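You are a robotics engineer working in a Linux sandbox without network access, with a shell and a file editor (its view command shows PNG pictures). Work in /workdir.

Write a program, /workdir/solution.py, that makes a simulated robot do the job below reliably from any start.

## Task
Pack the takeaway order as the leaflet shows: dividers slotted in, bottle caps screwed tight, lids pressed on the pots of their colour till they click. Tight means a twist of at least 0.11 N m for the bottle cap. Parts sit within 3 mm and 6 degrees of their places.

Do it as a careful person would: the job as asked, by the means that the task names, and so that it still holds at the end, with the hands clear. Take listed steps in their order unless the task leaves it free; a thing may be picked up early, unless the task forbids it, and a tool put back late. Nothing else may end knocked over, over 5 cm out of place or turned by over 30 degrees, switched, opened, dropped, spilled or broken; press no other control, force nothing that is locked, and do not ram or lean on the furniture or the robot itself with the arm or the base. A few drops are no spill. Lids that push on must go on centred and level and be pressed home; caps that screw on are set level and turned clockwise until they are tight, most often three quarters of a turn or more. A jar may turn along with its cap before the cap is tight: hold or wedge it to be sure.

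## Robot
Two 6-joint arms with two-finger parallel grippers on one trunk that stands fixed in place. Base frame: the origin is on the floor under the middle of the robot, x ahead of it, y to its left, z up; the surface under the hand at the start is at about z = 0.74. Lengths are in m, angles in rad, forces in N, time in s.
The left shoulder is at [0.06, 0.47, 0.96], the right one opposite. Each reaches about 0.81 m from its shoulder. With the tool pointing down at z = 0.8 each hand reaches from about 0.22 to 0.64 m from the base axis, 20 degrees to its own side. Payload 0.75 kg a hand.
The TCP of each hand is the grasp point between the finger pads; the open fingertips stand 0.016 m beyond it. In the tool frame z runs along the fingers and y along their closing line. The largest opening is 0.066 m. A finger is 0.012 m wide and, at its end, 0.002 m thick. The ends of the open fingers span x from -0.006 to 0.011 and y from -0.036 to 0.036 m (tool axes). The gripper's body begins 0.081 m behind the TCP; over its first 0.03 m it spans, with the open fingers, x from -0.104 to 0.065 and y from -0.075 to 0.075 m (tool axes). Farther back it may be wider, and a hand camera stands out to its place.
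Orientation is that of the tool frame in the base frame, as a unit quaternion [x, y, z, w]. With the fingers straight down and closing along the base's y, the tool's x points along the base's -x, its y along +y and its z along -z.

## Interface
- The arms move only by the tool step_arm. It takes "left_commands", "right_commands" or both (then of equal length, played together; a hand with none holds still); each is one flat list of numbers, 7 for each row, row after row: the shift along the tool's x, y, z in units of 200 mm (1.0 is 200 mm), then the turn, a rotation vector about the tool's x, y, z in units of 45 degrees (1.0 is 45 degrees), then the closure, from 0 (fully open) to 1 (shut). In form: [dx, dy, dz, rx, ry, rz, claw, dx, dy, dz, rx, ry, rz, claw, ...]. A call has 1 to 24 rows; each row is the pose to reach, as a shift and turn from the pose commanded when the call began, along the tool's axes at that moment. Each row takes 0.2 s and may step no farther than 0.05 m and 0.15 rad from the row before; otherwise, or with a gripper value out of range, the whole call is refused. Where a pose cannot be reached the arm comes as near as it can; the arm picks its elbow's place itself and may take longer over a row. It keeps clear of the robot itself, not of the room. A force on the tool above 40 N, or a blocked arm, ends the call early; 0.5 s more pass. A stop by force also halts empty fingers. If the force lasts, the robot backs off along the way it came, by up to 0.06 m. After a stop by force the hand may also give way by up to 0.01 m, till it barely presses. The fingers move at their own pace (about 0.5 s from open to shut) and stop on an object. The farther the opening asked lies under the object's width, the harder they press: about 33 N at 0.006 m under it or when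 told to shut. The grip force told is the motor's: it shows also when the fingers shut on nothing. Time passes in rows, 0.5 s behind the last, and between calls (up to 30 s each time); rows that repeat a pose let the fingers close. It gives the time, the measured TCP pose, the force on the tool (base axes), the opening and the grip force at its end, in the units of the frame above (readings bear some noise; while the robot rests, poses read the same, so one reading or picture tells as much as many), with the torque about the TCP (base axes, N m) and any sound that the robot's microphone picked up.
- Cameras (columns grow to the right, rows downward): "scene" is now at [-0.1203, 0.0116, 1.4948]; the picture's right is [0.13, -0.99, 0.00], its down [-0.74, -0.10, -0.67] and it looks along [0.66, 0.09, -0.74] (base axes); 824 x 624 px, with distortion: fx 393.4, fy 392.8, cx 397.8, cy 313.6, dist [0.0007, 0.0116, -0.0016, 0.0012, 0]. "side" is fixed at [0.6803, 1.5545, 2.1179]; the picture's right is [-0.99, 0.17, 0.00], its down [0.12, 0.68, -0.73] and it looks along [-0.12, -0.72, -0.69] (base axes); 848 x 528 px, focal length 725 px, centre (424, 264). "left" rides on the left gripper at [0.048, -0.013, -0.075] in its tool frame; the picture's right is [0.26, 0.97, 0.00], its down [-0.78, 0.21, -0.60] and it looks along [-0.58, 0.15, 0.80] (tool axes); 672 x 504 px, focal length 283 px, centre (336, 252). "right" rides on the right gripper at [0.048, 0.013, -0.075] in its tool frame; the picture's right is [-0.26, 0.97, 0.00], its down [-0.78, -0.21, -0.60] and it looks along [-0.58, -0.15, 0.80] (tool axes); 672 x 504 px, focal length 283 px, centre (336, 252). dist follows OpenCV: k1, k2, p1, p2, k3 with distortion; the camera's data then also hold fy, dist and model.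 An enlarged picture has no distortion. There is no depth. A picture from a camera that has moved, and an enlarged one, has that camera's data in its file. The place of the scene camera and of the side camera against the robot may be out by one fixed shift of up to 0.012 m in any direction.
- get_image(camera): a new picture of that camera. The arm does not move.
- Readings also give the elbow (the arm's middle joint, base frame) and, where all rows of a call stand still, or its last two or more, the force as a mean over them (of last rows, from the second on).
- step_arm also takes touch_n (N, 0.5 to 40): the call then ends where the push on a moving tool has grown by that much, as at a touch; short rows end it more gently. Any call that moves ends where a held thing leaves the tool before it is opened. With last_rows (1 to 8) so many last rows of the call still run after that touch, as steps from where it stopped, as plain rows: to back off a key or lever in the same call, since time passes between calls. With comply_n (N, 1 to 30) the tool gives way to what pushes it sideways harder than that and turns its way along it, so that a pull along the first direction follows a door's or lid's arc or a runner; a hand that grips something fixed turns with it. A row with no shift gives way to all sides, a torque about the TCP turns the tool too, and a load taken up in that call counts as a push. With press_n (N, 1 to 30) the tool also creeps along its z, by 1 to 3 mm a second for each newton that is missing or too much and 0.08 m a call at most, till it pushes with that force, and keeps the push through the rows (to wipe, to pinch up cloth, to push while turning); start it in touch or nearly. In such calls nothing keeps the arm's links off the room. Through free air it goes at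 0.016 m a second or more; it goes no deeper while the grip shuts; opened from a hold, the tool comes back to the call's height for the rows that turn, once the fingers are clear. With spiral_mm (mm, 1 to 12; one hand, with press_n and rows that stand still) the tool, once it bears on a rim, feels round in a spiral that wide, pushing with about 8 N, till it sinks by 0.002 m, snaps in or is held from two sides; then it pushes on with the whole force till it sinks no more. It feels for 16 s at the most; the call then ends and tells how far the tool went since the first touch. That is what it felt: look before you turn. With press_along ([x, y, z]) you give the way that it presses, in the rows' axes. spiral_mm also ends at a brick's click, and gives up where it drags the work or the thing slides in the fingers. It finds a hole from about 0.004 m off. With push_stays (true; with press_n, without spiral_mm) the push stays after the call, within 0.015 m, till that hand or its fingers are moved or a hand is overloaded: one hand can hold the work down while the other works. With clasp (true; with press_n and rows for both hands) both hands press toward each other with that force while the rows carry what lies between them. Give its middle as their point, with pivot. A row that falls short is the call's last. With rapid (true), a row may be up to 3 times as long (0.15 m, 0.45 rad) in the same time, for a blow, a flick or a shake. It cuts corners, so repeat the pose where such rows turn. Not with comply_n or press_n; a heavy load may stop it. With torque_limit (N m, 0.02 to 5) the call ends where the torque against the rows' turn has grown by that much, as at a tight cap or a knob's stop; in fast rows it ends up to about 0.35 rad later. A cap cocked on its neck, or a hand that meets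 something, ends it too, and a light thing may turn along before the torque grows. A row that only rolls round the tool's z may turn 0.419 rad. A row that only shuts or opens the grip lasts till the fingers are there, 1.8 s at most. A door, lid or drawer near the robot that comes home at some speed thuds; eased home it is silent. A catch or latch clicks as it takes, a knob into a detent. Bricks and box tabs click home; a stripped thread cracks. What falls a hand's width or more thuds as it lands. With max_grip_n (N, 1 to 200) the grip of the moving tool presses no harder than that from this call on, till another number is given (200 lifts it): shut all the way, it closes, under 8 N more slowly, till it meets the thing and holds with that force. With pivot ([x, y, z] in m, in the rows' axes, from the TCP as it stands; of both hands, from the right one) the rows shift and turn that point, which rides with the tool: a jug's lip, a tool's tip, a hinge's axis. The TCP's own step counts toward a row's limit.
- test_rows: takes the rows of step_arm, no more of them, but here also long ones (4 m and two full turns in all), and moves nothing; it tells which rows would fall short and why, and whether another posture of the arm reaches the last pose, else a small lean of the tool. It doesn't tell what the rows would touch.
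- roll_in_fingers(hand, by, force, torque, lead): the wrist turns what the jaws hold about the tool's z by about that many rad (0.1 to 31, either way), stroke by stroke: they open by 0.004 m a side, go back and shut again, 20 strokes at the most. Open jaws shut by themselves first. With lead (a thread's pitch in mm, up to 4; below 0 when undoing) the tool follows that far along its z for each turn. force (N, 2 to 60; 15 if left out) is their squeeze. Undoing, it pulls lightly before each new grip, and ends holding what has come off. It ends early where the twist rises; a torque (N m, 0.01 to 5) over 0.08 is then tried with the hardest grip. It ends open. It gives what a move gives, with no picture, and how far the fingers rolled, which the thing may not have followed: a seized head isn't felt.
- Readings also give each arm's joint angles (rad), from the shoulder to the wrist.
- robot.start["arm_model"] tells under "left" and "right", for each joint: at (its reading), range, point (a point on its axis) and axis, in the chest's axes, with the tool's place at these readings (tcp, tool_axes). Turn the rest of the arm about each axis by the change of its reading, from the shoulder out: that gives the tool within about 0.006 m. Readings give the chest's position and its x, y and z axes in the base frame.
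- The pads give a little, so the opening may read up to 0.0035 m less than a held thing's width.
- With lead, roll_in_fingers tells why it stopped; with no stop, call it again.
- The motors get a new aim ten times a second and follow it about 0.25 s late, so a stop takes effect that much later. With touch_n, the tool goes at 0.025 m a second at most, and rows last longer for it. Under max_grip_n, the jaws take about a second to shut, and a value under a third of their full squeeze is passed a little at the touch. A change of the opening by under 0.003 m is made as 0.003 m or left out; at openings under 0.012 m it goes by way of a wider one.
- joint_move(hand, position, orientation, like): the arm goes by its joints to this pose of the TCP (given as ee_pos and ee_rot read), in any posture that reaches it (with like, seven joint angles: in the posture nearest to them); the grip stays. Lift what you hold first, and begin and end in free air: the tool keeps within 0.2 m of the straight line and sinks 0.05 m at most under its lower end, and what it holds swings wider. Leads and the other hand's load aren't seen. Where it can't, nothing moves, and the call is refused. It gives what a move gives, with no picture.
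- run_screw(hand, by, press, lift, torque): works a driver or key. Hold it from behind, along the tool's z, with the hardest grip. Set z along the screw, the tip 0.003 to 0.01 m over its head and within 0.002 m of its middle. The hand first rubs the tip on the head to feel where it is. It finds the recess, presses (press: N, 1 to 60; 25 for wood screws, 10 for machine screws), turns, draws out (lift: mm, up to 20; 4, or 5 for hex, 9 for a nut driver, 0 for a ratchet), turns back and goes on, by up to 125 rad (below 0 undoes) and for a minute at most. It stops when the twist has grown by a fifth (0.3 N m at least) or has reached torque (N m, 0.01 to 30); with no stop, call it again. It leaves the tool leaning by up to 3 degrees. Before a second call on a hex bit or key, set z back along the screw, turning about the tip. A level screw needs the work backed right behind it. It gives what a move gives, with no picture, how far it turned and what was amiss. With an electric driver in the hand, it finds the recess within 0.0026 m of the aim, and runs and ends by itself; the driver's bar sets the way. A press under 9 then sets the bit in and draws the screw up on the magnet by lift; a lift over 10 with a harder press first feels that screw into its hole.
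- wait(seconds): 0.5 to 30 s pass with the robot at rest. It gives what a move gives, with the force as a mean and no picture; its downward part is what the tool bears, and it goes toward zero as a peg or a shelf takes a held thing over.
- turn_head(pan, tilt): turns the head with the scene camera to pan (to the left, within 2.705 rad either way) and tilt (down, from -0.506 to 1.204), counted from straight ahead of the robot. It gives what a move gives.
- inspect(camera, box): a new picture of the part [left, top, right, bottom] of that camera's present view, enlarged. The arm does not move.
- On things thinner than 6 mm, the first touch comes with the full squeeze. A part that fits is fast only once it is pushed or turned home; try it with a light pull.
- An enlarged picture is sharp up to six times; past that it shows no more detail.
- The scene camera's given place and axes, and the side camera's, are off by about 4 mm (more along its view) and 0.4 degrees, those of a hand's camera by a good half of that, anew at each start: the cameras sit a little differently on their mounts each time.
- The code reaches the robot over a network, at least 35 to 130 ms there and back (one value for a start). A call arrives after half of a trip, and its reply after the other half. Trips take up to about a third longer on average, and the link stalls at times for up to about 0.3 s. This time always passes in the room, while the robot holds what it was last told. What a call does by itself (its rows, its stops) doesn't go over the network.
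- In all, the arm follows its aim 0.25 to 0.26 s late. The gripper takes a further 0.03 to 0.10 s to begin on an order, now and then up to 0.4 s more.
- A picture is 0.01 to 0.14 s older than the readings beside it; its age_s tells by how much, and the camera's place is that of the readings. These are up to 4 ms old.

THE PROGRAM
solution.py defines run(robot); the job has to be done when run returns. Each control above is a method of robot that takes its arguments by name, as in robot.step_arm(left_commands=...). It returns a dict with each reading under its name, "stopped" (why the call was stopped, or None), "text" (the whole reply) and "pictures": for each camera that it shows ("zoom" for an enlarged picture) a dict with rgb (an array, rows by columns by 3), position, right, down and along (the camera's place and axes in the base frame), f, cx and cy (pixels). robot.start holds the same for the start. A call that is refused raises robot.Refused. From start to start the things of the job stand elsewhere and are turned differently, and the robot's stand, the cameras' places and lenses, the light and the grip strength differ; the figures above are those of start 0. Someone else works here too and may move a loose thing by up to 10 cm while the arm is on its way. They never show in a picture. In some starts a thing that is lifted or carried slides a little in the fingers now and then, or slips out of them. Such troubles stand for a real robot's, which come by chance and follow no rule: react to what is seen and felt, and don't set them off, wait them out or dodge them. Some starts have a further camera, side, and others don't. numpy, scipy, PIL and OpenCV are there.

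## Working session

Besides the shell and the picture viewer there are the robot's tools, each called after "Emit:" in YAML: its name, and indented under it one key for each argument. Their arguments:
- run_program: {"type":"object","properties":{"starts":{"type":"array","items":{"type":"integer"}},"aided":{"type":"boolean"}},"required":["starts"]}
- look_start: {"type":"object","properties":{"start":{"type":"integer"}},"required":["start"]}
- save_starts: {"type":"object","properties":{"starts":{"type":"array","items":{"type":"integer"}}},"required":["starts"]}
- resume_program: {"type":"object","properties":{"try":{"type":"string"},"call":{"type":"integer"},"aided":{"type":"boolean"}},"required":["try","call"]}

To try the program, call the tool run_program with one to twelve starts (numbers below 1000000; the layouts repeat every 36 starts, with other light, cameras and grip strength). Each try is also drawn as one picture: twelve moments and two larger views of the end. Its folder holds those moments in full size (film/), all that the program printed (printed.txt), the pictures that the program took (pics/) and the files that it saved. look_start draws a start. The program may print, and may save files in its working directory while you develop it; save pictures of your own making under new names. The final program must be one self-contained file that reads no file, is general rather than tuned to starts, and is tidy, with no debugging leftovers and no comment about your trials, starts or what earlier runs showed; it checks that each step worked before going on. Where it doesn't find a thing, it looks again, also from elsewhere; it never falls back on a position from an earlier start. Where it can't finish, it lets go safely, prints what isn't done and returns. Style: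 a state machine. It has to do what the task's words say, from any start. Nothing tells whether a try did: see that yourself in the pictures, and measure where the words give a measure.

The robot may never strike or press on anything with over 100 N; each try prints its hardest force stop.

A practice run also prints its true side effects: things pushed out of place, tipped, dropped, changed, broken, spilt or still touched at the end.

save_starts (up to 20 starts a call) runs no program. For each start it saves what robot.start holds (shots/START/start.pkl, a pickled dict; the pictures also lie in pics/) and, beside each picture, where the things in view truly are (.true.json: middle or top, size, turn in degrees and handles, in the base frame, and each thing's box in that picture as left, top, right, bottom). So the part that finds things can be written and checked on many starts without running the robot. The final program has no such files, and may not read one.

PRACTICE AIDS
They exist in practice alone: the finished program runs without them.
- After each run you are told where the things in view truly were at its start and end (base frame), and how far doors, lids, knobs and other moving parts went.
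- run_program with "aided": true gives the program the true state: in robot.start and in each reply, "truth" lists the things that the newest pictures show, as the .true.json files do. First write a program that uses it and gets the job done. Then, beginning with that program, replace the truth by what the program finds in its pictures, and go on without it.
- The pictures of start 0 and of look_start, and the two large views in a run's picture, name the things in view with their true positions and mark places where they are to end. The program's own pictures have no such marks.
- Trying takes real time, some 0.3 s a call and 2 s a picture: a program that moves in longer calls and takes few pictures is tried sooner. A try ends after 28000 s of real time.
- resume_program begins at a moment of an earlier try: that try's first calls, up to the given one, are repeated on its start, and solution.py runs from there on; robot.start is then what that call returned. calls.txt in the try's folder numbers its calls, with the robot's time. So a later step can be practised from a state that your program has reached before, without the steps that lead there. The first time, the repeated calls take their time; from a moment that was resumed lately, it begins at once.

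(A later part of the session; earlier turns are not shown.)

```bash
cd /workdir && cat src/75_order.py
```

```text
# ------------------------------------------------------------------------------------------------------- order

COLUMNS = (-65, 0, 65)
CAP_REST = 112.5 * MM           # of a loose cap's foot above the bottle's
CAP_SEAT = 108 * MM             # and of a tight one's
LID_REST = 45 * MM
RELAY_COST = 6.0
NEAR = 0.16                     # within which one thing may keep a hand off another
MOST_TRIES = 20                 # moves for one slot
OFFER = upright((0.36, 0, CRUISE + 0.01), np.pi / 2)        # where a divider goes from hand to hand
FAR_SIDE = Body(box((-400, 400), (-400, 0), (-200, 400)))


@dataclass(eq=False)
class Slot:
    """A place that the leaflet shows: in the carrier, or on the thing in the slot below."""
    kind: str
    place: np.ndarray
    below: 'Slot' = None
    thing: Thing = None
    fast: bool = False          # whether the cap is tight or the lid has clicked
    turned: float = 0.0
    stops: int = 0              # turns in a row that the cap has resisted, or presses that the lid has
    nudges: int = 0
    tries: int = 0

    @property
    def in_carrier(self):
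        return self.below.place @ self.place if self.below else self.place

    @property
    def miss(self):
        """How far, and by what angle, the thing is off its place."""
        middle, M = self.thing.shape.body.middle, inv(self.place) @ self.thing.local
        yaw = 0 if self.thing.shape.round else wrap(yaw_of(M), np.pi)
        return norm((carry(M, middle) - middle)[:2 if self.below else 3]), np.hypot(lean_of(M), yaw)

    @property
    def done(self):
        """The tolerance leaves a margin for what the cameras can't tell, and less of it after each correction."""
        if self.thing is None or self.below:
            return self.fast
        distance, angle = self.miss
        return distance < min(1.8 + 0.25 * self.nudges, 2.8) * MM and angle < 4.5 * DEG

    @property
    def askew(self):
        """Whether a loose cap or lid has to be set on again."""
        distance, angle = self.miss
        high = (self.thing.local - self.place)[2, 3] > 4 * MM
        return self.turned < np.pi and (distance > 2.5 * MM or angle > 6 * DEG or high or self.stops > 1)

    @property
    def due(self):
        return not self.done and self.tries < MOST_TRIES and (self.below is None or self.below.thing is not None)

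    @property
    def lack(self):
        fault = 'is not in' if self.thing is None else 'is not fast' if self.below else 'is off its place'
        return f'a {self.kind} {fault}'

    def fill(self, thing):
        self.thing, thing.slot, self.turned, self.stops = thing, self, 0.0, 0

    def fasten(self):
        """From now on the cap or lid is one with the thing below, which therefore stands right under it."""
        closure, vessel = self.thing, self.below.thing
        vessel.local = vessel.local @ shift(*closure.local[:2, 3])
        vessel.loosen(sigmas(1, 0, 0, 0))
        closure.reset(vessel, shift(z=CAP_SEAT if self.kind == 'cap' else LID_REST), np.zeros(6))
        self.fast = True

    def empty(self):
        self.thing.slot = None
        self.thing, self.fast = None, False


def leaflet_steps():
    """The leaflet's steps, each a list of slots that may be filled in any order."""
    def cell(kind, x, y, yaw=0):
        return Slot(kind, upright((x * MM, y * MM, FLOOR), yaw * DEG))

    bottles = [cell('bottle', x, 32.5) for x in COLUMNS]
    pots = [cell(colour + ' pot', x, -32.5) for colour, x in zip(SAUCES, COLUMNS)]
    return [[cell('long divider', 0, 0)],
            [cell('short divider', x, 0, 90) for x in (-32.5, 32.5)],
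            [cell('toast', x, 0, 90) for x in (-117, 117)],
            bottles,
            [Slot('cap', shift(z=CAP_REST), bottle) for bottle in bottles],
            pots,
            [Slot(colour + ' lid', shift(z=LID_REST), pot) for colour, pot in zip(SAUCES, pots)]]


class Purpose(Enum):
    BRING = auto()
    OFFER = auto()
    TIP = auto()
    NUDGE = auto()
    SCREW = auto()
    PRESS = auto()


@dataclass
class Move:
    """One arm takes one thing to a place, which is in the frame of `onto` or else on the table, or works on it."""
    cost: float
    thing: Thing = None
    arm: Arm = None
    grip: Grip = None
    grasp: np.ndarray = None    # the tool in the thing's frame
    pick_turn: float = 0.0      # of that frame about the thing's axis, where it stands
    set_turn: float = 0.0       # and where it is to go
    onto: Thing = None
    place: np.ndarray = None
    slot: Slot = None
    purpose: Purpose = Purpose.BRING
    span: float = 0.0           # by how much the hand can turn a cap

    @property
    def source(self):
        return level(self.thing.pose) @ spin(self.pick_turn)

    @property
    def target(self):
        return level(self.place if self.onto is None else self.onto.pose @ self.place) @ spin(self.set_turn)


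def cheapest(moves):
    return min(moves, key=lambda move: move.cost, default=Move(np.inf))


def join(arm, thing, grip, picking, setting):
    """The cheapest move, from the costs of each grasp and turn at its two ends."""
    cost, turns = grip.awkward + picking.min(1) + setting.min(1), turns_of(thing)
    k = cost.argmin()
    return Move(cost[k], thing, arm, grip, grip.grasps[k], turns[picking[k].argmin()], turns[setting[k].argmin()])


def least(leg):
    """A leg is an arm, a grip and the costs of its stances at one end of a move."""
    _, grip, costs = leg
    return (grip.awkward + costs.min(1)).min()


def detour(thing, legs, stances_there, place):
    """The first of some moves that meet at a place, with the cost of all."""
    moves = [join(arm, thing, grip, other, there) for (arm, grip, other), there in zip(legs, stances_there)]
    return replace(moves[0], cost=RELAY_COST + sum(move.cost for move in moves), place=place)


def meeting(arm, thing, grip, M, border):
    """Stances at a thing that both hands hold; each hand keeps to its own side of a border in y."""
    wall = FAR_SIDE, upright([M[0, 3], border, M[2, 3]], FLIPS[int(arm.side < 0)])
    return stances(arm, thing, grip, M, grip.width + grip.spare, [wall], grip.rise)


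class Planner:
    """Chooses moves from what the world holds, or would hold if some things were absent and other bodies had come.

    With some whim, it doesn't always choose the same.
    """

    def __init__(self, world, whim=0.0, absent=(), coming=()):
        self.world, self.whim, self.absent, self.coming = world, whim, absent, list(coming)
        self.holder = next((arm for arm in world.arms if arm.held), None)
        self.holding = self.holder and GRIPS[self.holder.held.kind].only(inv(self.holder.held.local))
        self.picking = functools.cache(self.picking)

    def obstacles(self, thing):
        return self.world.obstacles(thing, *self.absent) + self.coming

    def picking(self, arm, thing, grip):
        if arm is self.holder or self.holder and norm(thing.position - OFFER[:3, 3]) > 0.03:
            return np.full((len(grip.grasps), 1), 0 if arm is self.holder else np.inf)
        if self.holder:
            hand = carry(self.holder.pose, np.concatenate([finger_points(self.holder.opening), palm_points(self.holder)]))
            cost = meeting(arm, thing, grip, level(thing.pose), arm.side * ((arm.side * hand[:, 1]).max() + 4 * MM))
        else:
            opening = grip.width + (grip.slack if thing.slot and not thing.slot.below else grip.spare)
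            cost = stances(arm, thing, grip, level(thing.pose), opening, self.obstacles(thing), grip.rise)
        return cost + self.whim * self.world.rng.random(cost.shape)

    def first_leg(self, arm, thing):
        grip = self.holding if arm is self.holder else GRIPS[thing.kind]
        return arm, grip, self.picking(arm, thing, grip)

    def setting(self, thing, M, arm, grip):
        return stances(arm, thing, grip, level(M), grip.width + grip.slack, self.obstacles(thing), 0.05)

    def effort(self, thing):
        return min(least(self.first_leg(arm, thing)) for arm in self.world.arms)

    def loose_things(self):
        return [thing for thing in self.world.things[3:] if thing.known and thing.parent is None]

    def free_things(self, kind):
        if self.holder:
            return [self.holder.held]
        return [thing for thing in self.world.things if thing.kind == kind and thing.known and not thing.slot]

    def next_move(self, slot):
        onto = slot.below.thing if slot.below else self.world.carrier
        if slot.thing is None or self.holder:
            move = self.fill(slot, onto.pose @ slot.place)
            if move.cost > 4 * RELAY_COST and not self.holder:
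                move = cheapest([move, self.clear(slot, onto.pose @ slot.place)])
            if move.place is not None:
                return move
        elif slot.below is None or slot.askew:
            closed = self.world.closures(slot.thing)
            grip = GRIPS[slot.kind] if not closed else BY_CAP if slot.kind == 'bottle' else BY_LID
            move = replace(self.on_the_spot(slot.thing, grip), purpose=Purpose.BRING if slot.below else Purpose.NUDGE)
        elif slot.kind == 'cap':
            move = cheapest(self.stroke(arm, slot.thing) for arm in self.world.arms)
        else:
            move = replace(self.on_the_spot(slot.thing, THUMB), purpose=Purpose.PRESS)
        if slot.thing and move.thing and not self.holder:
            turned = yaw_of(move.source) - yaw_of(onto.pose @ slot.place)
            move.set_turn = turned if slot.thing.shape.round else np.pi * np.round(turned / np.pi)
        return replace(move, onto=onto, place=slot.place, slot=slot)

    def on_the_spot(self, thing, grip):
        pickings = {arm: self.picking(arm, thing, grip) for arm in self.world.arms}
        return cheapest(join(arm, thing, grip, cost, cost) for arm, cost in pickings.items())

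    def stroke(self, arm, cap):
        """The grasp from which an arm can turn a cap far clockwise with little effort."""
        cost, count = self.picking(arm, cap, TWIST), len(HEADINGS)
        along = cost[:, (np.arange(count)[:, None] - np.arange(count)) % count]
        steps = np.arange(count)
        effort = np.cumsum(np.where(along < 12, along, np.inf), -1) / (steps + 1) + TWIST.awkward[:, None, None]
        effort = np.where(steps >= 4, 0.5 * effort + count / np.maximum(steps, 1), np.inf)
        k, first, length = np.unravel_index(effort.argmin(), effort.shape)
        return Move(effort.min(), cap, arm, TWIST, TWIST.grasps[k], HEADINGS[first], purpose=Purpose.SCREW,
                    span=HEADINGS[length])

    def fill(self, slot, M):
        """The best first move towards filling a slot, whose pose is M."""
        things = self.free_things(slot.kind)
        setting = functools.cache(lambda arm, grip: self.setting(things[0], M, arm, grip))
        best = cheapest(join(arm, thing, grip, picking, setting(arm, grip)) for thing in things
                        for arm, grip, picking in [self.first_leg(arm, thing) for arm in self.world.arms])
        if not things or best.cost < RELAY_COST + 4:
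            return best
        last_legs = [(arm, GRIPS[slot.kind], setting(arm, GRIPS[slot.kind])) for arm in self.world.arms]
        pass_on = self.offer if 'divider' in slot.kind else self.relay
        best = cheapest([best] + [pass_on(thing, last_legs) for thing in things])
        if np.isinf(best.cost) and slot.kind == 'toast' and not self.holder:
            tip = cheapest(replace(self.on_the_spot(thing, TIPPING), place=thing.pose) for thing in things)
            return replace(tip, cost=tip.cost + min(map(least, last_legs)), purpose=Purpose.TIP)
        return best

    def offer(self, thing, last_legs):
        """A move that holds the thing out to the other hand."""
        ways = zip([self.first_leg(arm, thing) for arm in self.world.arms], last_legs[::-1])
        moves = [detour(thing, legs, [meeting(arm, thing, grip, OFFER, border) for arm, grip, _ in legs], OFFER)
                 for legs in ways for border in np.array([-40, -25, -10, 0, 10, 25, 40]) * MM]
        return replace(cheapest(moves), purpose=Purpose.OFFER)

    def clear(self, slot, M):
        """A move that takes away a neighbour which keeps the hands off a slot or off what it needs."""
        places = np.array([M[:3, 3]] + [thing.position for thing in self.free_things(slot.kind)])
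        moves = []
        for thing in self.loose_things():
            if thing.kind != slot.kind and norm(places - thing.position, axis=1).min() < NEAR:
                rest = Planner(self.world, absent=[thing]).fill(slot, M).cost
                if rest < 3 * RELAY_COST:
                    move = self.relay(thing, shunned=places)
                    moves.append(replace(move, cost=move.cost + rest))
        return cheapest(moves)

    def rescue(self, steps):
        """A move that takes a thing away from where the filled carrier would keep the hands off it, if there is one."""
        absent, coming, carrier = [], [], self.world.carrier.pose
        for step in steps:
            coming += [(SHAPES[slot.kind].body, carrier @ slot.in_carrier) for slot in step if not slot.thing]
            things = [thing for thing in self.loose_things() if any(thing.kind == slot.kind for slot in step)]
            for thing in things:
                later = Planner(self.world, 0.0, absent, coming).effort(thing)
                if later > 2 * RELAY_COST and later > self.effort(thing) + 2 * RELAY_COST:
                    move = self.relay(thing, shunned=[M[:3, 3] for _, M in coming])
                    if move.cost < min(later, 5 * RELAY_COST):
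                        return move
            absent += things
        return None

    def relay(self, thing, last_legs=(), shunned=()):
        """A move to a free spot on the table, from which another grasp can take the thing on."""
        first_legs = [self.first_leg(arm, thing) for arm in self.world.arms]
        legs = [min(choice, key=least) for choice in (first_legs, last_legs) if choice]
        spots, obstacles = self.free_spots(thing), self.obstacles(thing)
        crowding = 3 - clearance(spots, thing.shape.skin, obstacles) / 0.01
        for place in shunned:
            crowding = crowding + np.maximum(NEAR - norm(spots[:, :2, 3] - place[:2], axis=1), 0) / 0.01
        turned = spots[:, None, None] @ spin(HEADINGS[::4] if thing.shape.round else FLIPS)[:, None]
        bound = crowding + sum((reach_cost(arm, turned @ grip.grasps, 0.05).min(1) + grip.awkward + other.min(1)).min(1)
                               for arm, grip, other in legs)
        best = Move(np.inf)
        for k in np.argsort(bound)[:20]:
            if bound[k] + RELAY_COST < best.cost:
                there = [stances(arm, thing, grip, spots[k], grip.width + grip.spare, obstacles, grip.rise)
                         for arm, grip, _ in legs]
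                move = detour(thing, legs, there, spots[k])
                best = cheapest([best, replace(move, cost=move.cost + crowding[k])])
        return best

    def free_spots(self, thing):
        """Poses on the table with room round them."""
        x, y = np.meshgrid(*[np.arange(a, b, 0.02) for a, b in zip(TABLE_LOW, TABLE_HIGH)])
        yaws = np.zeros(1) if thing.shape.round else np.arange(6) * np.pi / 6
        spots = upright(np.c_[x.ravel(), y.ravel(), np.full(x.size, TABLE)][:, None], yaws).reshape(-1, 4, 4)
        spots = spots[self.world.on_table(carry(spots, thing.shape.body.corners * [0.6, 1, 1])).all(1)]
        return spots[clearance(spots, thing.shape.skin, self.obstacles(thing)) > 0.01]
```

```bash
cd /workdir && sed -n 1,300p src/80_job.py
```

```text
# --------------------------------------------------------------------------------------------------------- job

TABLE_VIEWS = [box((200, 800), (-600, 820), (740, 860))] + [box((200, 800), ys, (740, 800))
                                                            for ys in ((-220, 380), (-620, -100), (260, 840))]
CARRIER_VIEW = box((-140, 140), (-70, 70), (0, 90))
IN_HAND = np.array([1, 0.5, 1, 15, 25, 10]) * MM
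BLOCKED = 12.0          # N
WALL = 31 * MM          # above the carrier's floor
SLANT = 4.5 * DEG
SLANT_PATH = np.array([(-4, 0, 44), (-4, 0, 31.5), (2, 0, 30.5), (5, 0, 22.5), (4.5, 0, 22.5)]) * MM
PITCH = 3 * MM
TIGHT = 0.11            # N m
STOPS = 3               # times in a row that a tight cap has to resist that twist
MOST_TROUBLES = 40


class State(Enum):
    SURVEY = auto()
    SEARCH = auto()
    ARRANGE = auto()
    CHOOSE = auto()
    APPROACH = auto()
    GRIP = auto()
    TIP = auto()
    CARRY = auto()
    SLANT_IN = auto()
    SET = auto()
    BACK_OUT = auto()
    SCREW = auto()
    PRESS = auto()
    RELEASE = auto()
    CHECK = auto()
    RECOVER = auto()
    REVIEW = auto()
    GIVE_UP = auto()
    REPORT = auto()
    DONE = auto()


def watching(target, at):
    """A pose of the tool from which the hand's camera has a target in view, clear of the fingers."""
    d = np.subtract(target, at)
    return pose(pointing(np.arctan2(d[1], d[0]), np.arctan2(np.hypot(*d[:2]), -d[2]) - 22 * DEG), at)


class Job:
    """The state machine. Each state is the method of its name, which returns the next state."""

    def __init__(self, robot):
        self.world = World(robot)
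        self.steps = leaflet_steps()
        self.slots = list(itertools.chain(*self.steps))
        self.state = State.SURVEY
        self.move = None
        self.parked = set()
        self.arranged = self.reviewed = False
        self.troubles = self.streak = 0     # in all, and since the last move that went well

    def run(self):
        while self.state is not State.DONE:
            self.step()

    def step(self):
        try:
            self.state = getattr(self, self.state.name.lower())()
        except (Trouble, self.world.robot.Refused, np.linalg.LinAlgError) as trouble:
            print(f'{self.state.name.lower()}: {trouble}')
            self.troubles, self.streak = self.troubles + 1, self.streak + 1
            self.state = (State.REPORT if self.state is State.GIVE_UP else
                          State.GIVE_UP if self.troubles > MOST_TROUBLES else State.RECOVER)

    # ---- motion

    def follow(self, arm, joints):
        self.parked.discard(arm)
        reply = arm.follow(joints)
        if reply['stopped']:
            raise Trouble(reply['stopped'])
        if arm.held and not arm.grips:
            raise Trouble(f'the {arm.held.kind} has left the fingers')

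    def go(self, arm, path):
        self.follow(arm, arm.joints_for(np.array(resample([arm.pose, *path], 0.036, 0.12, ease=True))))

    def travel(self, arm, goal):
        """Takes the tool, over everything, to above a goal."""
        load = carry(arm.held.local, arm.held.shape.skin) if arm.held else np.zeros((0, 3))
        path = find_path(arm, goal, load, self.world.obstacles() + self.other(arm).bodies())
        if path is None:
            raise Trouble('there is no free way')
        if path[0, 2, 3] > arm.pose[2, 3] + 8 * MM:
            self.go(arm, path[:1])
        self.go(arm, path[1:])

    def park(self, arm):
        """Takes a hand out of the way, to its own side, without tipping what it holds."""
        if arm in self.parked:
            return
        if arm.held:
            x, y, _ = arm.held.position - arm.base.position
            swing = arm.base.pose @ spin(-np.arctan2(y, x)) @ inv(arm.base.pose)
            self.travel(arm, shift(z=CRUISE + 0.02 - arm.held.position[2]) @ swing @ arm.pose)
        else:
            self.travel(arm, watching([0.43, 0.08, 0.76], [0.25, 0.48 * arm.side, 1.1]))
        self.parked.add(arm)

    def other(self, arm):
        return self.world.arms[arm is self.world.arms[0]]

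    def reach(self, arm, frame, goal, speed=0.03):
        """Moves a frame that is fixed in the tool straight to a goal, at so much a row."""
        far = norm((arm.pose @ frame - goal)[:3, 3]) > 2 * speed
        self.follow(arm, arm.joints_for(np.array(resample([arm.pose, goal @ inv(frame)], speed, 0.1, ease=far))))

    def settle(self, arm, frame, goal, tolerance, slack):
        """Brings such a frame to a goal, within a tolerance along the goal's x and y, and a slack in height."""
        for _ in range(6):
            miss = carry(inv(goal), (arm.pose @ frame)[:3, 3])
            fix = arm.wrist_fix(frame, goal)
            near = abs(miss[2]) < slack and np.abs(fix - arm.reading).max() < 0.03
            there = near and np.all(np.abs(miss[:2]) < tolerance) and lean_of(inv(goal) @ arm.pose @ frame) < 1.2 * DEG
            if there or arm.force[2] > BLOCKED:
                return
            if near and lean_of(inv(goal) @ arm.pose_at(fix) @ frame) < 1 * DEG:
                self.follow(arm, [fix])
            else:
                self.reach(arm, frame, goal, 0.012)

    # ---- looking

    def look_over(self, views):
        """Takes some pictures, each given by camera and region. Returns the things that showed in any of them."""
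        seen = set()
        for camera, region in views:
            self.world.look(camera, region)
            seen |= {thing for thing in self.world.things if thing.fit and thing.fit.good}
        return seen

    def carrier_views(self, arms):
        region = carry(self.world.carrier.pose, CARRIER_VIEW)
        return [(self.world.scene, region)] + [(arm.camera, region) for arm in arms if not arm.held]

    def sight(self, within):
        """Makes sure with the hand's camera that the thing still stands about where it was."""
        thing, planned = self.move.thing, self.move.thing.position
        seen = self.look_over([(self.move.arm.camera, None)])
        if not thing.known or thing not in seen or norm(thing.position - planned) > within:
            raise Trouble(f'the {thing.kind} is not where it was')

    def watch(self, closely=True):
        """Looks at the held thing over its place; a divider is edge on to its own hand, so also from elsewhere."""
        move, world, planned = self.move, self.world, self.move.target
        views = self.carrier_views([self.other(move.arm)]) if closely and 'divider' in move.thing.kind else []
        seen = self.look_over(views + [(move.arm.camera, None)])
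        if move.onto and (not move.onto.known or norm((move.target - planned)[:3, 3]) > 15 * MM):
            raise Trouble(f'the {move.onto.kind} is not where it was')
        if closely and move.thing not in seen:
            raise Trouble(f'the {move.thing.kind} does not show in the fingers')
        if closely and move.onto and not seen & {world.carrier, *world.riders(world.carrier)}:
            raise Trouble(f'the {move.onto.kind} does not show')

    # ---- handling

    def take(self):
        """Lowers the open fingers round the thing, with a last look on the way, and closes them."""
        move = self.move
        arm, thing, grip, frame = move.arm, move.thing, move.grip, inv(move.grasp)
        room = np.array([4, np.clip((arm.opening / MM - grip.width) / 2 - 2.5, 1, 3)]) * MM
        above = shift(z=max(self.world.top(thing) - grip.height * MM, 0) + 7 * MM)
        self.reach(arm, frame, above @ move.source, 0.012)
        self.sight(4 * MM)
        self.settle(arm, frame, above @ move.source, room, 4 * MM)
        self.settle(arm, frame, move.source, np.array([2, 1.2]) * MM, 2 * MM)
        arm.grip(0, max_grip_n=grip.force)
        if not max(grip.width - 5, 0.5) < arm.opening / MM < grip.width + (25 if move.purpose is Purpose.TIP else 3):
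            raise Trouble(f'the fingers have missed the {thing.kind}')

    def let_go(self, arm, grip):
        arm.lag = np.clip(arm.lag, -FRICTION, FRICTION)
        arm.grip(max(grip.width * MM, arm.opening) + grip.slack * MM)
        arm.held = None
        self.go(arm, [shift(z=grip.rise) @ arm.pose])

    def gates(self):
        return np.array(self.move.grip.gates if self.move.slot else ()).reshape(-1, 3) * MM

    def height(self):
        return (self.move.thing.pose - self.move.target)[2, 3]

    def foot(self):
        """The heights of the held divider's two lower corners."""
        half = self.move.thing.shape.size[0] / 2
        return carry(inv(self.move.target) @ self.move.thing.pose, [[half, 0, 0], [-half, 0, 0]])[:, 2]

    def sink(self, to, below):
        """Lowers the held thing towards a height, leaning on it a little if need be. Tells whether it got below another."""
        move = self.move
        for extra in (0, 2 * MM, 4 * MM):
            self.reach(move.arm, move.thing.local, shift(z=to - extra) @ move.target, 0.006)
            if self.height() < below or move.arm.force[2] > BLOCKED:
                break
        return self.height() < below

    def line_up(self, height, tolerance, slack):
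        move = self.move
        self.settle(move.arm, move.thing.local, shift(z=height) @ move.target, tolerance, slack)

    def enter(self, gate, *tolerance):
        """Lines the held thing up just above an opening and lowers it through; where it catches, once more from there."""
        self.line_up(gate + 6 * MM, tolerance, 3 * MM)
        if self.sink(gate - 6 * MM, gate - 3 * MM):
            return True
        self.line_up(self.height(), tolerance, 3 * MM)
        return self.sink(gate - 6 * MM, gate - 3 * MM)

    def land(self):
        """Takes the held thing down to its place. What nothing guides is lined up once more as it all but touches."""
        move, kind = self.move, self.move.thing.kind
        if move.slot and (move.slot.below or 'divider' in kind):
            return 'lid' in kind or self.sink(-1 * MM, 2 * MM)
        self.line_up(4 * MM, 2.5 * MM, 2 * MM)
        if not move.slot:
            return self.sink(-1 * MM, 1.5 * MM)
        if not self.sink(1.2 * MM, 2.5 * MM):
            return False
        self.line_up(self.height(), 0.6 * MM, 2 * MM)
        return True

    def rewatch(self):
        """A thing that has touched may have shifted in the fingers, and the carrier on the table."""
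        self.world.carrier.loosen(sigmas(1.5, 0, 0, 0.7))
        self.move.thing.loosen(0.5 * SLIDE)
        self.watch()

    def seat(self):
        """Takes the move's thing to be at its goal."""
        move, thing = self.move, self.move.thing
        if move.slot:
            thing.reset(move.onto, move.place @ spin(move.set_turn), move.grip.play)
            move.slot.fill(thing)
        else:
            thing.attach(None)
            thing.loosen(sigmas(1, 1.5, 1.5, 1))
            if thing.slot:
                thing.slot.empty()

    def clicked(self):
        return 'lid' in self.move.thing.kind and any(word in self.world.sounds for word in ('snap', 'click'))

    def expect_fallen(self, thing):
        """A thing that has slipped out is expected in the place below the hand, if there is one, or else on the table."""
        move, spot = self.move, thing.position
        thing.parent.held = None
        if move.slot and move.thing is thing and norm((move.target[:3, 3] - spot)[:2]) < 0.02:
            self.seat()
        elif thing.origin[0] is self.world.rack and norm((carry(self.world.rack.pose, thing.origin[1][:3, 3]) - spot)[:2]) < 0.02:
            thing.reset(*thing.origin, move.grip.play)
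        else:
            self.world.lose(thing)

    # ---- states

    def survey(self):
        """Looks over the table with the hands out of the way. A thing in trouble that doesn't show is given up as lost."""
        world, thing = self.world, self.move and self.move.thing
        for arm in sorted(world.arms, key=lambda arm: arm.held is not None):
            self.park(arm)
        world.lose(world.carrier)
        seen = self.look_over([(world.scene, region) for region in TABLE_VIEWS] + [(arm.camera, None) for arm in world.arms])
        if thing and thing.known and thing not in seen:
            region, absent = carry(thing.pose, thing.shape.body.corners * 2), False
            for camera in world.cameras:
                seen |= self.look_over([(camera, region)])
                absent |= world.gone(thing)
            if absent and thing not in seen and not thing.carried_by:
                world.lose(thing)
        return State.SEARCH if world.missing() else State.ARRANGE

    def search(self):
        """Looks for what is missing with the hands' cameras, from several places above the table."""
        world = self.world
        for arm in world.arms:
            for x, y, ahead in ((0.3, 0.6, 0.12), (0.36, 0.42, 0.25), (0.28, 0.28, 0.08), (0.33, 0.14, 0.22)):
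                if world.missing() and not arm.held:
                    self.travel(arm, watching([x + ahead, (1.4 * y - 0.2) * arm.side, TABLE], [x, y * arm.side, 1.03]))
                    self.look_over([(arm.camera, None), (world.scene, TABLE_VIEWS[2 + (arm.side > 0)])])
            self.park(arm)
        if not world.carrier.known:
            raise Trouble('the carrier is nowhere to be seen')
        return State.ARRANGE

    def arrange(self):
        """Either long side of the carrier may be its back: takes the one that leaves the hands more room."""
        if self.arranged:
            return State.CHOOSE
        world, costs = self.world, []
        for flip in FLIPS:
            planner, cost = Planner(world, absent=world.things[1:]), 0.0
```

```bash
cd /workdir && sed -n 300,600p src/80_job.py
```

```text
            planner, cost = Planner(world, absent=world.things[1:]), 0.0
            for slot in self.slots:
                M = world.carrier.pose @ spin(flip) @ slot.in_carrier
                thing, grip = next(t for t in world.things if t.kind == slot.kind), GRIPS[slot.kind]
                cost += min(100, *[least((arm, grip, planner.setting(thing, M, arm, grip)))
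                                   for arm in world.arms]) * (3 if slot.kind == 'cap' else 1)
                planner.coming.append((thing.shape.body, M))
            costs.append(cost)
        for slot in self.slots:
            if not slot.below:
                slot.place = spin(FLIPS[np.argmin(costs)]) @ slot.place
        self.arranged = True
        return State.CHOOSE

    def due(self, held):
        """The slots to work on: those for what is in a hand, else what is begun, else those of the leaflet's present step."""
        if held:
            unfilled = ([slot for slot in step if slot.due and not slot.thing] for step in self.steps)
            return [held.slot] if held.slot else [slot for slot in next(filter(None, unfilled), []) if slot.kind == held.kind]
        for step in [[slot for slot in self.slots if slot.below and slot.thing]] + self.steps:
            slots = [slot for slot in step if slot.due]
            if slots:
                return [slot for slot in slots if slot.thing][:1] or slots
        return []

    def choose(self):
        """Of the slots that are due, the one that is hardest to fill comes first."""
        planner = Planner(self.world, min(2.0 * self.streak, 6))
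        held = planner.holder and planner.holder.held
        self.move = None if held or self.streak > 2 else planner.rescue(self.steps)
        if self.move:
            return State.APPROACH
        moves = {slot: planner.next_move(slot) for slot in self.due(held)}
        if not moves and not held:
            return State.REPORT if self.reviewed else State.REVIEW
        slot = max(moves, key=lambda slot: (np.isfinite(moves[slot].cost), moves[slot].cost), default=None)
        self.move = moves[slot] if slot else Move(np.inf)
        self.reviewed = False
        if slot:
            slot.tries += 1 if np.isfinite(self.move.cost) else 5
        if held and np.isinf(self.move.cost):
            self.move = planner.relay(held)
        if np.isinf(self.move.cost):
            self.move = None
            raise Trouble(f'no hand can get at the {(slot or held).kind}')
        return State.CARRY if self.move.arm.held else State.APPROACH

    def approach(self):
        move = self.move
        arm, grip = move.arm, move.grip
        if not self.other(arm).held:
            self.park(self.other(arm))
        arm.set_opening((grip.width + (grip.slack if move.purpose is Purpose.NUDGE else grip.spare)) * MM)
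        self.travel(arm, shift(z=grip.rise) @ move.source @ move.grasp)
        for _ in range(3):
            self.sight(15 * MM)
            hover = shift(z=grip.rise) @ move.source
            if norm((arm.pose @ inv(move.grasp) - hover)[:3, 3]) < 8 * MM:
                break
            self.reach(arm, inv(move.grasp), hover, 0.015)
        return {Purpose.SCREW: State.SCREW, Purpose.PRESS: State.PRESS}.get(move.purpose, State.GRIP)

    def grip(self):
        move, world = self.move, self.world
        arm, thing, giver = move.arm, move.thing, move.thing.carried_by
        self.take()
        if move.purpose is Purpose.TIP:
            return State.TIP
        off = to_twist(move.grasp @ inv(arm.pose) @ move.source)
        for rider in world.riders(thing):
            rider.local = spin(-move.pick_turn) @ rider.local
        thing.origin = thing.parent, thing.local
        thing.reset(arm, inv(move.grasp) @ from_twist(off * [1, 0, 1, 0, 1, 0]), IN_HAND)
        arm.held, world.sounds = thing, ''
        if move.purpose is Purpose.NUDGE:
            move.slot.nudges += 1
            world.look(arm.camera)
            return State.SET
        if giver:
            self.let_go(giver, move.grip)
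            self.park(giver)
        else:
            self.go(arm, [shift(z=0.03) @ arm.pose])
        world.look(arm.camera)
        return State.CARRY

    def tip(self):
        """A toast that is gripped aslant is drawn towards the hand, so that it tips into line with the fingers."""
        move, world = self.move, self.world
        arm, thing, start = move.arm, move.thing, move.arm.pose
        tilt = np.arctan2(move.grasp[1, 2], -move.grasp[2, 2])
        R, edge = turn(0, -tilt) @ move.grasp[:3, :3], shift(y=-np.sign(tilt) * move.grip.width * MM / 2)
        in_line = inv(pose(R, carry(move.grasp, PAD) * [1, 0, 1] - R @ PAD))
        self.reach(arm, in_line, move.source @ edge @ pose(turn(0, tilt)) @ inv(edge), 0.005)
        arm.grip(0)
        if arm.opening > (move.grip.width + 6) * MM:
            self.reach(arm, np.eye(4), start, 0.005)
            raise Trouble(f'the {thing.kind} does not tip')
        thing.origin = thing.parent, thing.local
        thing.reset(arm, in_line, sigmas(3, 5, 4, 2))
        arm.held = thing
        self.go(arm, [shift(z=0.03) @ arm.pose])
        region = carry(thing.pose, 2 * thing.shape.body.corners)
        self.look_over([(arm.camera, None), (world.scene, region), (arm.camera, None)])
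        return State.CHOOSE

    def carry(self):
        move = self.move
        arm, thing = move.arm, move.thing
        hover = shift(z=self.gates()[:, 0].max(initial=0) + 10 * MM)
        self.park(self.other(arm))
        self.travel(arm, hover @ move.target @ inv(thing.local))
        if move.purpose is Purpose.OFFER:
            self.reach(arm, thing.local, move.target, 0.015)
            self.look_over([(camera, carry(thing.pose, 1.5 * thing.shape.body.corners))
                            for camera in (self.world.scene, self.other(arm).camera)])
            return State.CHOOSE
        self.watch(closely=False)
        for _ in range(3):
            self.reach(arm, thing.local, hover @ move.target, 0.015)
            self.watch()
            if norm((thing.pose - hover @ move.target)[:3, 3]) < 5 * MM:
                break
        return State.SLANT_IN if move.slot and thing.kind == 'short divider' else State.SET

    def slant_in(self):
        """A short divider all but fills the carrier's width. One end goes in first and takes its wall along, till
        the other end has passed the opposite wall."""
        move, carrier = self.move, self.world.carrier
        arm, thing = move.arm, move.thing
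        near = np.copysign(1, carry(move.grasp, PAD)[0])
        for end in (near, -near):
            path = pose(turn(1, end * SLANT * np.array([1, 1, 1, 1, 0])), SLANT_PATH * [end, 1, 1])
            if arm.reaches(move.target @ path @ inv(thing.local), 0.02).all():
                break
        self.settle(arm, thing.local, move.target @ path[0], np.array([2, 1]) * MM, 2 * MM)
        self.reach(arm, thing.local, move.target @ path[1], 0.005)
        self.rewatch()
        if self.foot().min() > WALL - 1 * MM or lean_of(inv(move.target @ path[1]) @ thing.pose) > 4 * DEG:
            return State.BACK_OUT
        tools = move.target @ path[2:] @ inv(thing.local)
        self.follow(arm, arm.joints_for(np.array(resample([arm.pose, *tools], 0.003, 0.04))))
        carrier.local = pose(p=path[-1, 0, 3] * move.target[:3, 0]) @ carrier.local
        self.rewatch()
        return State.SET if self.foot().max() < WALL - 3 * MM else State.BACK_OUT

    def set(self):
        """Takes the thing down through every opening that is still below it, to its place."""
        gates = self.gates()
        if all(self.enter(*gate) for gate in gates[gates[:, 0] < self.height()]) and self.land():
            return State.RELEASE
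        return State.RELEASE if self.move.purpose is Purpose.NUDGE else State.BACK_OUT

    def back_out(self):
        """A thing that has caught goes straight up again, and its way is planned anew."""
        arm = self.move.arm
        arm.relax()
        self.go(arm, [shift(z=max(self.gates()[:, 0], default=6 * MM) + 4 * MM) @ arm.pose])
        self.move.thing.loosen(SLIDE)
        self.rewatch()
        return State.CHOOSE

    def screw(self):
        """One stroke. The hand bears down so that the bottle stays put; a cap that keeps resisting the twist is tight."""
        move = self.move
        arm, slot = move.arm, move.slot
        self.take()
        axis = self.world.carrier.pose @ slot.below.place
        start = upright(axis[:3, 3], yaw_of(move.source))
        push, turned = Push(arm, inv(move.grasp)), 0.0
        while turned < move.span - 20 * DEG and slot.stops < STOPS:
            force = np.interp(slot.turned / (2 * np.pi), [0.9, 1.2, 2, 3], [12, 19, 19, 24])
            push.build(start @ spin(-turned), force)
            angles = np.arange(turned, min(turned + 61 * DEG, move.span + 0.01), 7.5 * DEG)
            reply = push.step(shift(z=-PITCH * angles / (2 * np.pi)) @ start @ spin(-angles), force, torque_limit=TIGHT)
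            more = wrap(yaw_of(start) - yaw_of(arm.pose @ push.frame) - turned)
            turned, slot.turned = turned + more, slot.turned + more
            slot.stops = slot.stops + 1 if reply['stopped'] else 0
            if not reply['stopped']:
                arm.slacken(arm.lag * [1, 1, 1, 1, 1, 0])
        arm.slacken(np.zeros(6))
        return State.RELEASE

    def press(self):
        """Presses on the lid's middle with the shut fingers, ever harder, till it clicks."""
        move = self.move
        arm, frame = move.arm, inv(move.grasp)
        self.settle(arm, frame, shift(z=4 * MM) @ move.source, 1.5 * MM, 2 * MM)
        self.reach(arm, frame, shift(z=-2 * MM) @ move.source, 0.006)
        push, spot = Push(arm, frame), arm.pose @ frame
        for force in range(6, 31, 3):
            if self.clicked() or push.step(np.array([spot, spot]), force)['stopped']:
                break
        arm.slacken(np.zeros(6))
        return State.RELEASE

    def release(self):
        move = self.move
        if move.arm.held:
            self.seat()
        self.let_go(move.arm, move.grip)
        return State.CHECK

    def check(self):
        """Looks at what the hand has left, and at what it may have disturbed."""
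        move, world = self.move, self.world
        if move.slot:
            world.carrier.loosen(sigmas(2, 0, 0, 1))
            for thing in world.riders(world.carrier):
                near = thing is move.thing or move.thing.rides_on(thing)
                thing.loosen(GRIPS[thing.kind].play * (0.6 if near else 0.15) * (not thing.fast))
        seen = self.look_over([(move.arm.camera, None)])
        if move.thing not in seen:
            raise Trouble(f'the {move.thing.kind} does not show where it was left')
        if move.purpose is Purpose.SCREW and move.slot.stops == STOPS:
            move.slot.stops -= 1
            if move.thing.local[2, 3] > (CAP_REST + CAP_SEAT) / 2:
                raise Trouble('the cap resists before it is down')
            move.slot.fasten()
        elif move.slot and self.clicked():
            move.slot.fasten()
        elif move.purpose is Purpose.PRESS:
            move.slot.stops += 1
            raise Trouble(f'the {move.thing.kind} has not clicked')
        self.streak = 0
        return State.CHOOSE

    def recover(self):
        """Stops pushing, opens hands that carry nothing, and doubts the poses of the things that were in play."""
        move, world = self.move, self.world
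        for arm in world.arms:
            if arm not in self.parked:
                arm.relax()
            if arm.held:
                arm.grip(0)
            if arm.held and not arm.grips:
                self.expect_fallen(arm.held)
            if not arm.held and arm not in self.parked:
                arm.grip(arm.opening + 9 * MM)
        if move:
            roots = {thing.root for thing in (move.thing, move.onto) if thing and not thing.carried_by}
            for thing in roots:
                thing.loosen(ON_TABLE * FLAT)
            if move.thing not in roots and not move.thing.fast:
                move.thing.loosen(2 * (SLIDE if move.thing.carried_by else GRIPS[move.thing.kind].play))
        return State.SURVEY

    def review(self):
        """With the hands clear, measures every part afresh."""
        world = self.world
        for arm in world.arms:
            self.park(arm)
        world.carrier.loosen(sigmas(2, 0, 0, 1))
        for thing in world.riders(world.carrier):
            thing.loosen(0.5 * GRIPS[thing.kind].play * (not thing.fast))
        self.look_over(self.carrier_views(world.arms))
        self.reviewed = True
        return State.CHOOSE

    def give_up(self):
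        """Lowers what a hand holds till it touches something, lets go of it and takes the hands away."""
        for arm in self.world.arms:
            if arm.held:
                down = shift(z=TABLE - 3 * MM - arm.held.position[2]) @ arm.pose
                arm.follow(arm.joints_for(np.array(resample([arm.pose, down], 0.01, 0.1))), touch_n=12)
                self.let_go(arm, GRIPS[arm.held.kind])
        for arm in self.world.arms:
            self.park(arm)
        return State.REPORT

    def report(self):
        undone = [slot.lack for slot in self.slots if not slot.done]
        print('Not done: ' + '; '.join(undone) + '.' if undone else 'The order is packed.')
        return State.DONE


def run(robot):
    Job(robot).run()
```

```bash
cd /workdir && cat dev/lib.py dev/harness.py dev/x_run.py dev/build.sh; cat /tmp/opt.py; cat /tmp/ed.py
```

```text
"""Loads the source modules into one namespace, plus drawing helpers."""
import re, glob, sys, pickle, json, time
from PIL import Image
for _f in sorted(glob.glob('/workdir/src/[0-9]*.py')): exec(compile(open(_f).read(),_f,'exec'))
np.set_printoptions(precision=4, suppress=True, linewidth=200)
def cam_of(pic):
    R=np.stack([pic['right'],pic['down'],pic['along']],1); u,_,v=np.linalg.svd(R)
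    return pose(u@v,pic['position'])
def draw_edges(im,view,edges,k=1,col=None):
    off=edges.offsets(view,1.5) if len(edges) else []
    for p,o in zip(edges.pixels,off):
        c=col or ((0,255,0) if abs(o)<0.9 else (255,0,255))
        cv2.circle(im,(int((p[0]*k-.5)*16),int((p[1]*k-.5)*16)),int(11*max(1,k*0.7)),c,-1,cv2.LINE_AA,4)
    return im
def sheet(ims,fn='/tmp/a.png',Wd=2040):
    x=y=h=0; S=Image.new('RGB',(Wd,6000))
    for i in ims:
        if x+i.shape[1]>Wd: x=0;y+=h;h=0
        S.paste(Image.fromarray(i),(x,y)); x+=i.shape[1]+4; h=max(h,i.shape[0]+4)
    S=S.crop((0,0,Wd,y+h)); S.thumbnail((1500,1300),Image.LANCZOS); S.save(fn)
def label(im,t,y=14,c=(255,255,0)):
    cv2.putText(im,str(t),(3,y),0,0.45,(0,0,0),3); cv2.putText(im,str(t),(3,y),0,0.45,c,1); return im
def plot(series,W=1000,H=230,title='',x=None):
    im=np.full((H,W,3),255,'u1'); lo=min(np.nanmin(s) for s in series); hi=max(np.nanmax(s) for s in series)+1e-9
    for k,s in enumerate(series):
        xs=np.arange(len(s)) if x is None else np.asarray(x); xs=(xs-xs.min())/(np.ptp(xs)+1e-9)
        p=np.c_[60+xs*(W-70),H-8-(np.asarray(s)-lo)/(hi-lo)*(H-16)].astype('i4'); c=[(200,0,0),(0,0,220),(0,150,0),(200,130,0)][k%4]
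        if x is None: cv2.polylines(im,[p],False,c,1,cv2.LINE_AA)
        for u in p: cv2.circle(im,tuple(map(int,u)),2,c,-1)
    for t in np.linspace(lo,hi,5): cv2.putText(im,'%.3g'%t,(0,int(H-4-(t-lo)/(hi-lo)*(H-16))),0,0.4,(0,0,0))
    if x is not None: title+=' x %.3g..%.3g'%(np.min(x),np.max(x))
    cv2.putText(im,title,(70,14),0,0.45,(0,0,0)); return im
def unpack(r):
    r=dict(r)
    if r.get('pictures'): r['pictures']={k:{**p,'rgb':cv2.imdecode(np.frombuffer(p['rgb'],'u1'),1)} for k,p in r['pictures'].items()}
    return r
def load(run):
    import os
    return pickle.load(open(f'/workdir/runs/{run}/log.pkl','rb'))
def qread(r,name):
    side=SIDES[name]; q=np.delete(r[name+'_joint angles'],2); _,_,tool,axes,points=link_poses(side,q); J=np.cross(axes,tool[:3,3]-points).T
    return q+J.T@np.linalg.solve(J@J.T+0.01*np.eye(3),r[name+'_ee_pos']-shoulder(side)-tool[:3,3])
KIND={'takeaway carrier':'carrier','ayran bottle':'bottle','relish pot':'red pot','mustard pot':'yellow pot','herb dip pot':'green pot','wrapped toast':'toast','bottle cap':'cap','red pot lid':'red lid','green pot lid':'green lid','yellow pot lid':'yellow lid'}
class Replay:
    """Feeds logged pictures to a World."""
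    def __init__(s,run):
        s.L=load(run)['log']; s.start=unpack(s.L[0][2]); s.w=World(s); s.w.photograph=lambda c,a=None: s.pic; s.i=0
    def steps(s):
        for s.i,(m,k,r) in enumerate(s.L):
            if s.i==0: continue
            if 'left_ee_pos' in r: s.w.read(r)
            if m in('inspect','get_image'):
                s.pic=list(unpack(r)['pictures'].values())[0]; s.truth=r.get('truth')
                yield (s.w.scene if k['camera']=='scene' else s.w.arms[k['camera']=='right'].camera),(None if m=='get_image' else 1)
def overlay(w,cam,view,pic,k=1):
    im=cv2.resize(pic['rgb'],None,fx=k,fy=k,interpolation=cv2.INTER_CUBIC) if k!=1 else pic['rgb'].copy()
    for t in w.things:
        if t.known:
            e=Edges(view,w.group(cam,[t]),inv(cam.pose)@t.pose); draw_edges(im,view,e,k)
    return im
def vs_truth(w,truth):
    out=[]
    for t in truth:
        kind=KIND.get(t['name'],t['name']); c=[x for x in w.things if x.kind==kind and x.known]
        if not c: out.append((kind,None)); continue
        d=[carry(x.pose,[0,0,x.shape.size[2]/2])-t['centre'] for x in c]; j=int(np.argmin([norm(e) for e in d]))
        out.append((kind,np.r_[d[j]*1000,0 if c[j].shape.round else wrap(yaw_of(c[j].pose)-t['yaw']*DEG,np.pi)/DEG]))
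    return out
def seed(w,truth,sig=0.4):
    for t in truth:
        kind=KIND.get(t['name'],t['name']); x=[x for x in w.things if x.kind==kind and not x.known][0]
        x.reset(None,upright([*t['centre'][:2],t['foot_top_z'][0]],0 if x.shape.round else t['yaw']*DEG),sigmas(sig,0.5 if 'div' in kind else 0.1,1 if 'div' in kind else 0.1,0.3)); x.found=True
exec(compile(open('/workdir/dev/harness.py').read(),'harness','exec'))
def relook(run,n,D=None):
    """Repeats the logged look of call n with the present code."""
    D=D or load(run); _,name,around,kw,data=[l for l in D['looks'] if l[0]==n][0]
    job=thaw(data,None); w=job.world; r=unpack(D['log'][n-D['first']][2]); pic=list(r['pictures'].values())[0]
    w.photograph=lambda c,a=None: pic; cam=w.scene if name=='scene' else w.arms[name=='right'].camera
    return job,cam,around,pic,r.get('truth')
def show(run,ns,k=1,fn='/tmp/a.png',raw=False):
    D=load(run); ims=[]
    for n in [n for n in ns if any(l[0]==n for l in D['looks'])]:
        job,cam,around,pic,tr=relook(run,n,D); w=job.world; v=w.look(cam,around)
        im=cv2.resize(pic['rgb'],None,fx=k,fy=k,interpolation=cv2.INTER_CUBIC) if raw else overlay(w,cam,v,pic,k)
        ims.append(label(im,'%d %s %s'%(n,cam.name,job.state.name)))
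        print(n,' '.join('%s:%d/%d'%(t.kind[:3]+t.kind[-1],t.fit.matched,t.fit.expected) for t in w.things if t.fit),'missing',[t.kind for t in w.things if not t.known])
    sheet(ims,fn,min(2040,sum(i.shape[1]+4 for i in ims)))


# ---- development harness
import pickle, time, io, base64, zlib, traceback
np.set_printoptions(precision=4, suppress=True, linewidth=200)
RESUME=None
class Recorder:
    def __init__(s, robot):
        s.robot=robot; s.start=robot.start; s.Refused=robot.Refused; s.log=[('start',{},s.pack(robot.start))]; s.truth=robot.start.get('truth'); s.n=0; s.spent=0; s.marks=[]; s.looks=[]; s.notes=[]; s.clock=robot.start.get('clock',0)
    def pack(s,r):
        r=dict(r)
        if r.get('pictures'): r['pictures']={k:{**p,'rgb':cv2.imencode('.png',p['rgb'],[cv2.IMWRITE_PNG_COMPRESSION,1])[1].tobytes()} for k,p in r['pictures'].items()}
        return r
    def __getattr__(s,name):
        f=getattr(s.robot,name)
        def call(**kw):
            t=time.time(); r=f(**kw); s.spent+=time.time()-t; s.n+=1; s.log.append((name,kw,s.pack(r))); s.clock=r.get('clock',s.clock); s.last=r
            if 'truth' in r: s.truth=r['truth']
            return r
        return call
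    def save(s,**extra):
        pickle.dump(dict(log=s.log,marks=s.marks,looks=s.looks,notes=s.notes,**extra),open('log.pkl','wb'))
def all_grips(): return {**GRIPS,**{k:v for k,v in globals().items() if isinstance(v,Grip)}}
def freeze(job):
    names={id(v):('shape',k) for k,v in SHAPES.items()}; names.update({id(v):('grip',k) for k,v in all_grips().items()})
    class P(pickle.Pickler):
        def persistent_id(s,o):
            if o is job.world.robot: return ('robot',0)
            if isinstance(o,type) and globals().get(o.__name__) is o and o.__module__==Job.__module__: return ('class',o.__name__)
            if isinstance(o,State): return ('state',o.name)
            if isinstance(o,Purpose): return ('purpose',o.name)
            return names.get(id(o))
    f=io.BytesIO(); P(f,2).dump(job); return zlib.compress(f.getvalue(),1)
def thaw(data,robot):
    class U(pickle.Unpickler):
        def persistent_load(s,p): return {'robot':lambda k:robot,'shape':SHAPES.get,'class':globals().get,'state':lambda k:State[k],'purpose':lambda k:Purpose[k],'grip':all_grips().get}[p[0]](p[1])
    return U(io.BytesIO(zlib.decompress(data))).load()
def note(job,*a):
    r=job.world.robot; r.notes.append('%4d %6.1f '%(r.n,r.clock)+' '.join(map(str,a)))
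def drive(job,stop=lambda job:False):
    r=job.world.robot
    try:
        while job.state is not State.DONE and not stop(job):
            r.marks.append((r.n,job.state.name,freeze(job)))
            m=job.move; st=job.state
            k=job.troubles; job.step()
            if job.troubles>k: note(job,'TROUBLE')
            m=job.move
            if m and m.thing:
                t=m.thing; extra=''
                if st is State.CHOOSE and m.grasp is not None: extra='%s %s span %.0f cost %.1f lean %.0f off %.0f %s'%(m.purpose.name,m.arm.name,m.span/DEG,m.cost,lean_of(m.grasp@pose(turn(0,np.pi)))/DEG,carry(m.grasp,PAD)[0]/MM,'' if m.slot else 'RELAY')
                elif st is State.GRIP: extra='open %.1f inhand %s'%(m.arm.opening/MM,(to_twist(m.grasp@t.local)/np.repeat([MM,DEG],3)).round(1))
                elif st.name=='TIP': extra='open %.1f'%(m.arm.opening/MM)
                elif st.name in('CARRY','SET','CHECK','SCREW','PRESS','SLANT_IN','BACK_OUT'):
                    e=to_twist(inv(m.target)@t.pose)/np.repeat([MM,DEG],3); extra='err %s'%e.round(1)
                if t.fit and st is not State.CHOOSE: extra+=' fit %d/%d'%(t.fit.matched,t.fit.expected)
                note(job,st.name,t.kind,extra)
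            else: note(job,st.name)
    except Exception: print(traceback.format_exc()[-1500:])
    r.marks.append((r.n,job.state.name,freeze(job)))
JOB=[]; _look=World.look
def logged_look(w,camera,around=None,**kw):
    if JOB: w.robot.looks.append((w.robot.n+1,camera.name,around,kw,freeze(JOB[0])))
    return _look(w,camera,around,**kw)
World.look=logged_look
def begin(robot):
    JOB.append(begin2(robot)); return JOB[0]
def begin2(robot):
    robot=Recorder(robot)
    if RESUME:
        robot.n=RESUME[0]; return thaw(base64.b64decode(RESUME[1]),robot)
    return Job(robot)
def finish(job):
    r=job.world.robot; r.save(first=RESUME[0] if RESUME else 0); open('notes.txt','w').write('\n'.join(r.notes)+'\n'); print('calls',r.n,'clock',r.clock,'done',sum(s.done for st in job.steps for s in st))
import re
def tell(job,what,M,push,pic=True):
    w=job.world; r=w.robot.last; a=push.arm; pic=pic and w.robot.truth is not None
    if pic: w.photograph(w.scene,carry(job.move.thing.pose,box((-50,50),(-50,50),(-110,40))))
    T=sorted([t for t in w.robot.truth if 'div' not in t['name'] and norm(np.array(t['centre'][:2])-M[:2,3])<.02],key=lambda t:t['centre'][2]) if pic else []
    note(job,'   ',what,'d',((a.pose@push.frame-job.move.thing.pose)[:3,3]/MM).round(1),'F',a.force.round(),'Tz %.2f'%a.torque[2],(r['stopped'] or '')[:18],
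         'b %s y%.0f t%.0f z%.0f t%.0f rel %.0f'%((np.array(T[0]['centre'])*1e3).astype(int),T[0]['yaw'],T[0]['tilt'],T[1]['centre'][2]*1e3,T[1]['tilt'],(T[1]['yaw']-T[0]['yaw'])%360) if len(T)==2 else '',*[l[:90] for l in r['text'].split('\n') if not re.match('left|right|chest|head|clock|stopped',l)])

KIND={'takeaway carrier':'carrier','ayran bottle':'bottle','relish pot':'red pot','mustard pot':'yellow pot','herb dip pot':'green pot','wrapped toast':'toast','bottle cap':'cap','red pot lid':'red lid','green pot lid':'green lid','yellow pot lid':'yellow lid'}
def judge(job):
    """True misses at the end, in an aided run."""
    w=job.world
    if w.robot.truth is None: return
    T={}
    for cam in w.cameras:
        w.photograph(cam)
        for t in w.robot.truth: T[t['name'],tuple(t['centre'])]=t
    T=list(T.values()); c=[t for t in T if 'carrier' in t['name']][0]
    C=upright([*c['centre'][:2],TABLE],yaw_of(w.carrier.pose)+wrap(c['yaw']*DEG-yaw_of(w.carrier.pose),np.pi)); out=[]
    for s in job.slots:
        if not s.thing: continue
        M=C@(s.below.place if s.below else np.eye(4))@s.place
        own=[t for t in T if KIND.get(t['name'],t['name'])==s.kind]
        if not own: continue
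        t=min(own,key=lambda t:norm(t['centre'][:2]-M[:2,3])); d=norm(t['centre'][:2]-M[:2,3])/MM
        yaw=0 if SHAPES[s.kind].round else wrap(t['yaw']*DEG-yaw_of(M),np.pi)/DEG
        out.append('%s%.1f%s%s%s'%(s.kind[0]+s.kind[-1],d,'/y%.0f'%yaw if abs(yaw)>1.5 else '','/t%.0f'%t['tilt'] if t['tilt']>1 else '','/z%.0f'%((t['foot_top_z'][0]-M[2,3])/MM) if abs(t['foot_top_z'][0]-M[2,3])>1.2*MM else ''))
    print('true',' '.join(out))
def run(robot):
    job=begin(robot); drive(job,lambda j: j.world.robot.n>globals().get('STOP',1e9) or j.troubles>globals().get('MOST',8) or all(s.done for st in j.steps[:globals().get('UNTIL',99)] for s in st) and 'UNTIL' in globals() and j.state is State.CHOOSE); judge(job); finish(job)
#!/bin/bash
# build.sh [extra files]: solution.py = src + extra
cd /workdir; cat src/[0-9]*.py "$@" > solution.py; python3 -m py_compile solution.py && wc -l solution.py
UNTIL=3; MOST=4
def sub(fn,a,b,count=1):
    s=open(fn).read(); assert a in s,(fn,a); open(fn,'w').write(s.replace(a,b,count))
def between(fn,a,b,new):
    s=open(fn).read(); i=s.index(a); j=s.index(b,i) if b else len(s); open(fn,'w').write(s[:i]+new+s[j:])
```

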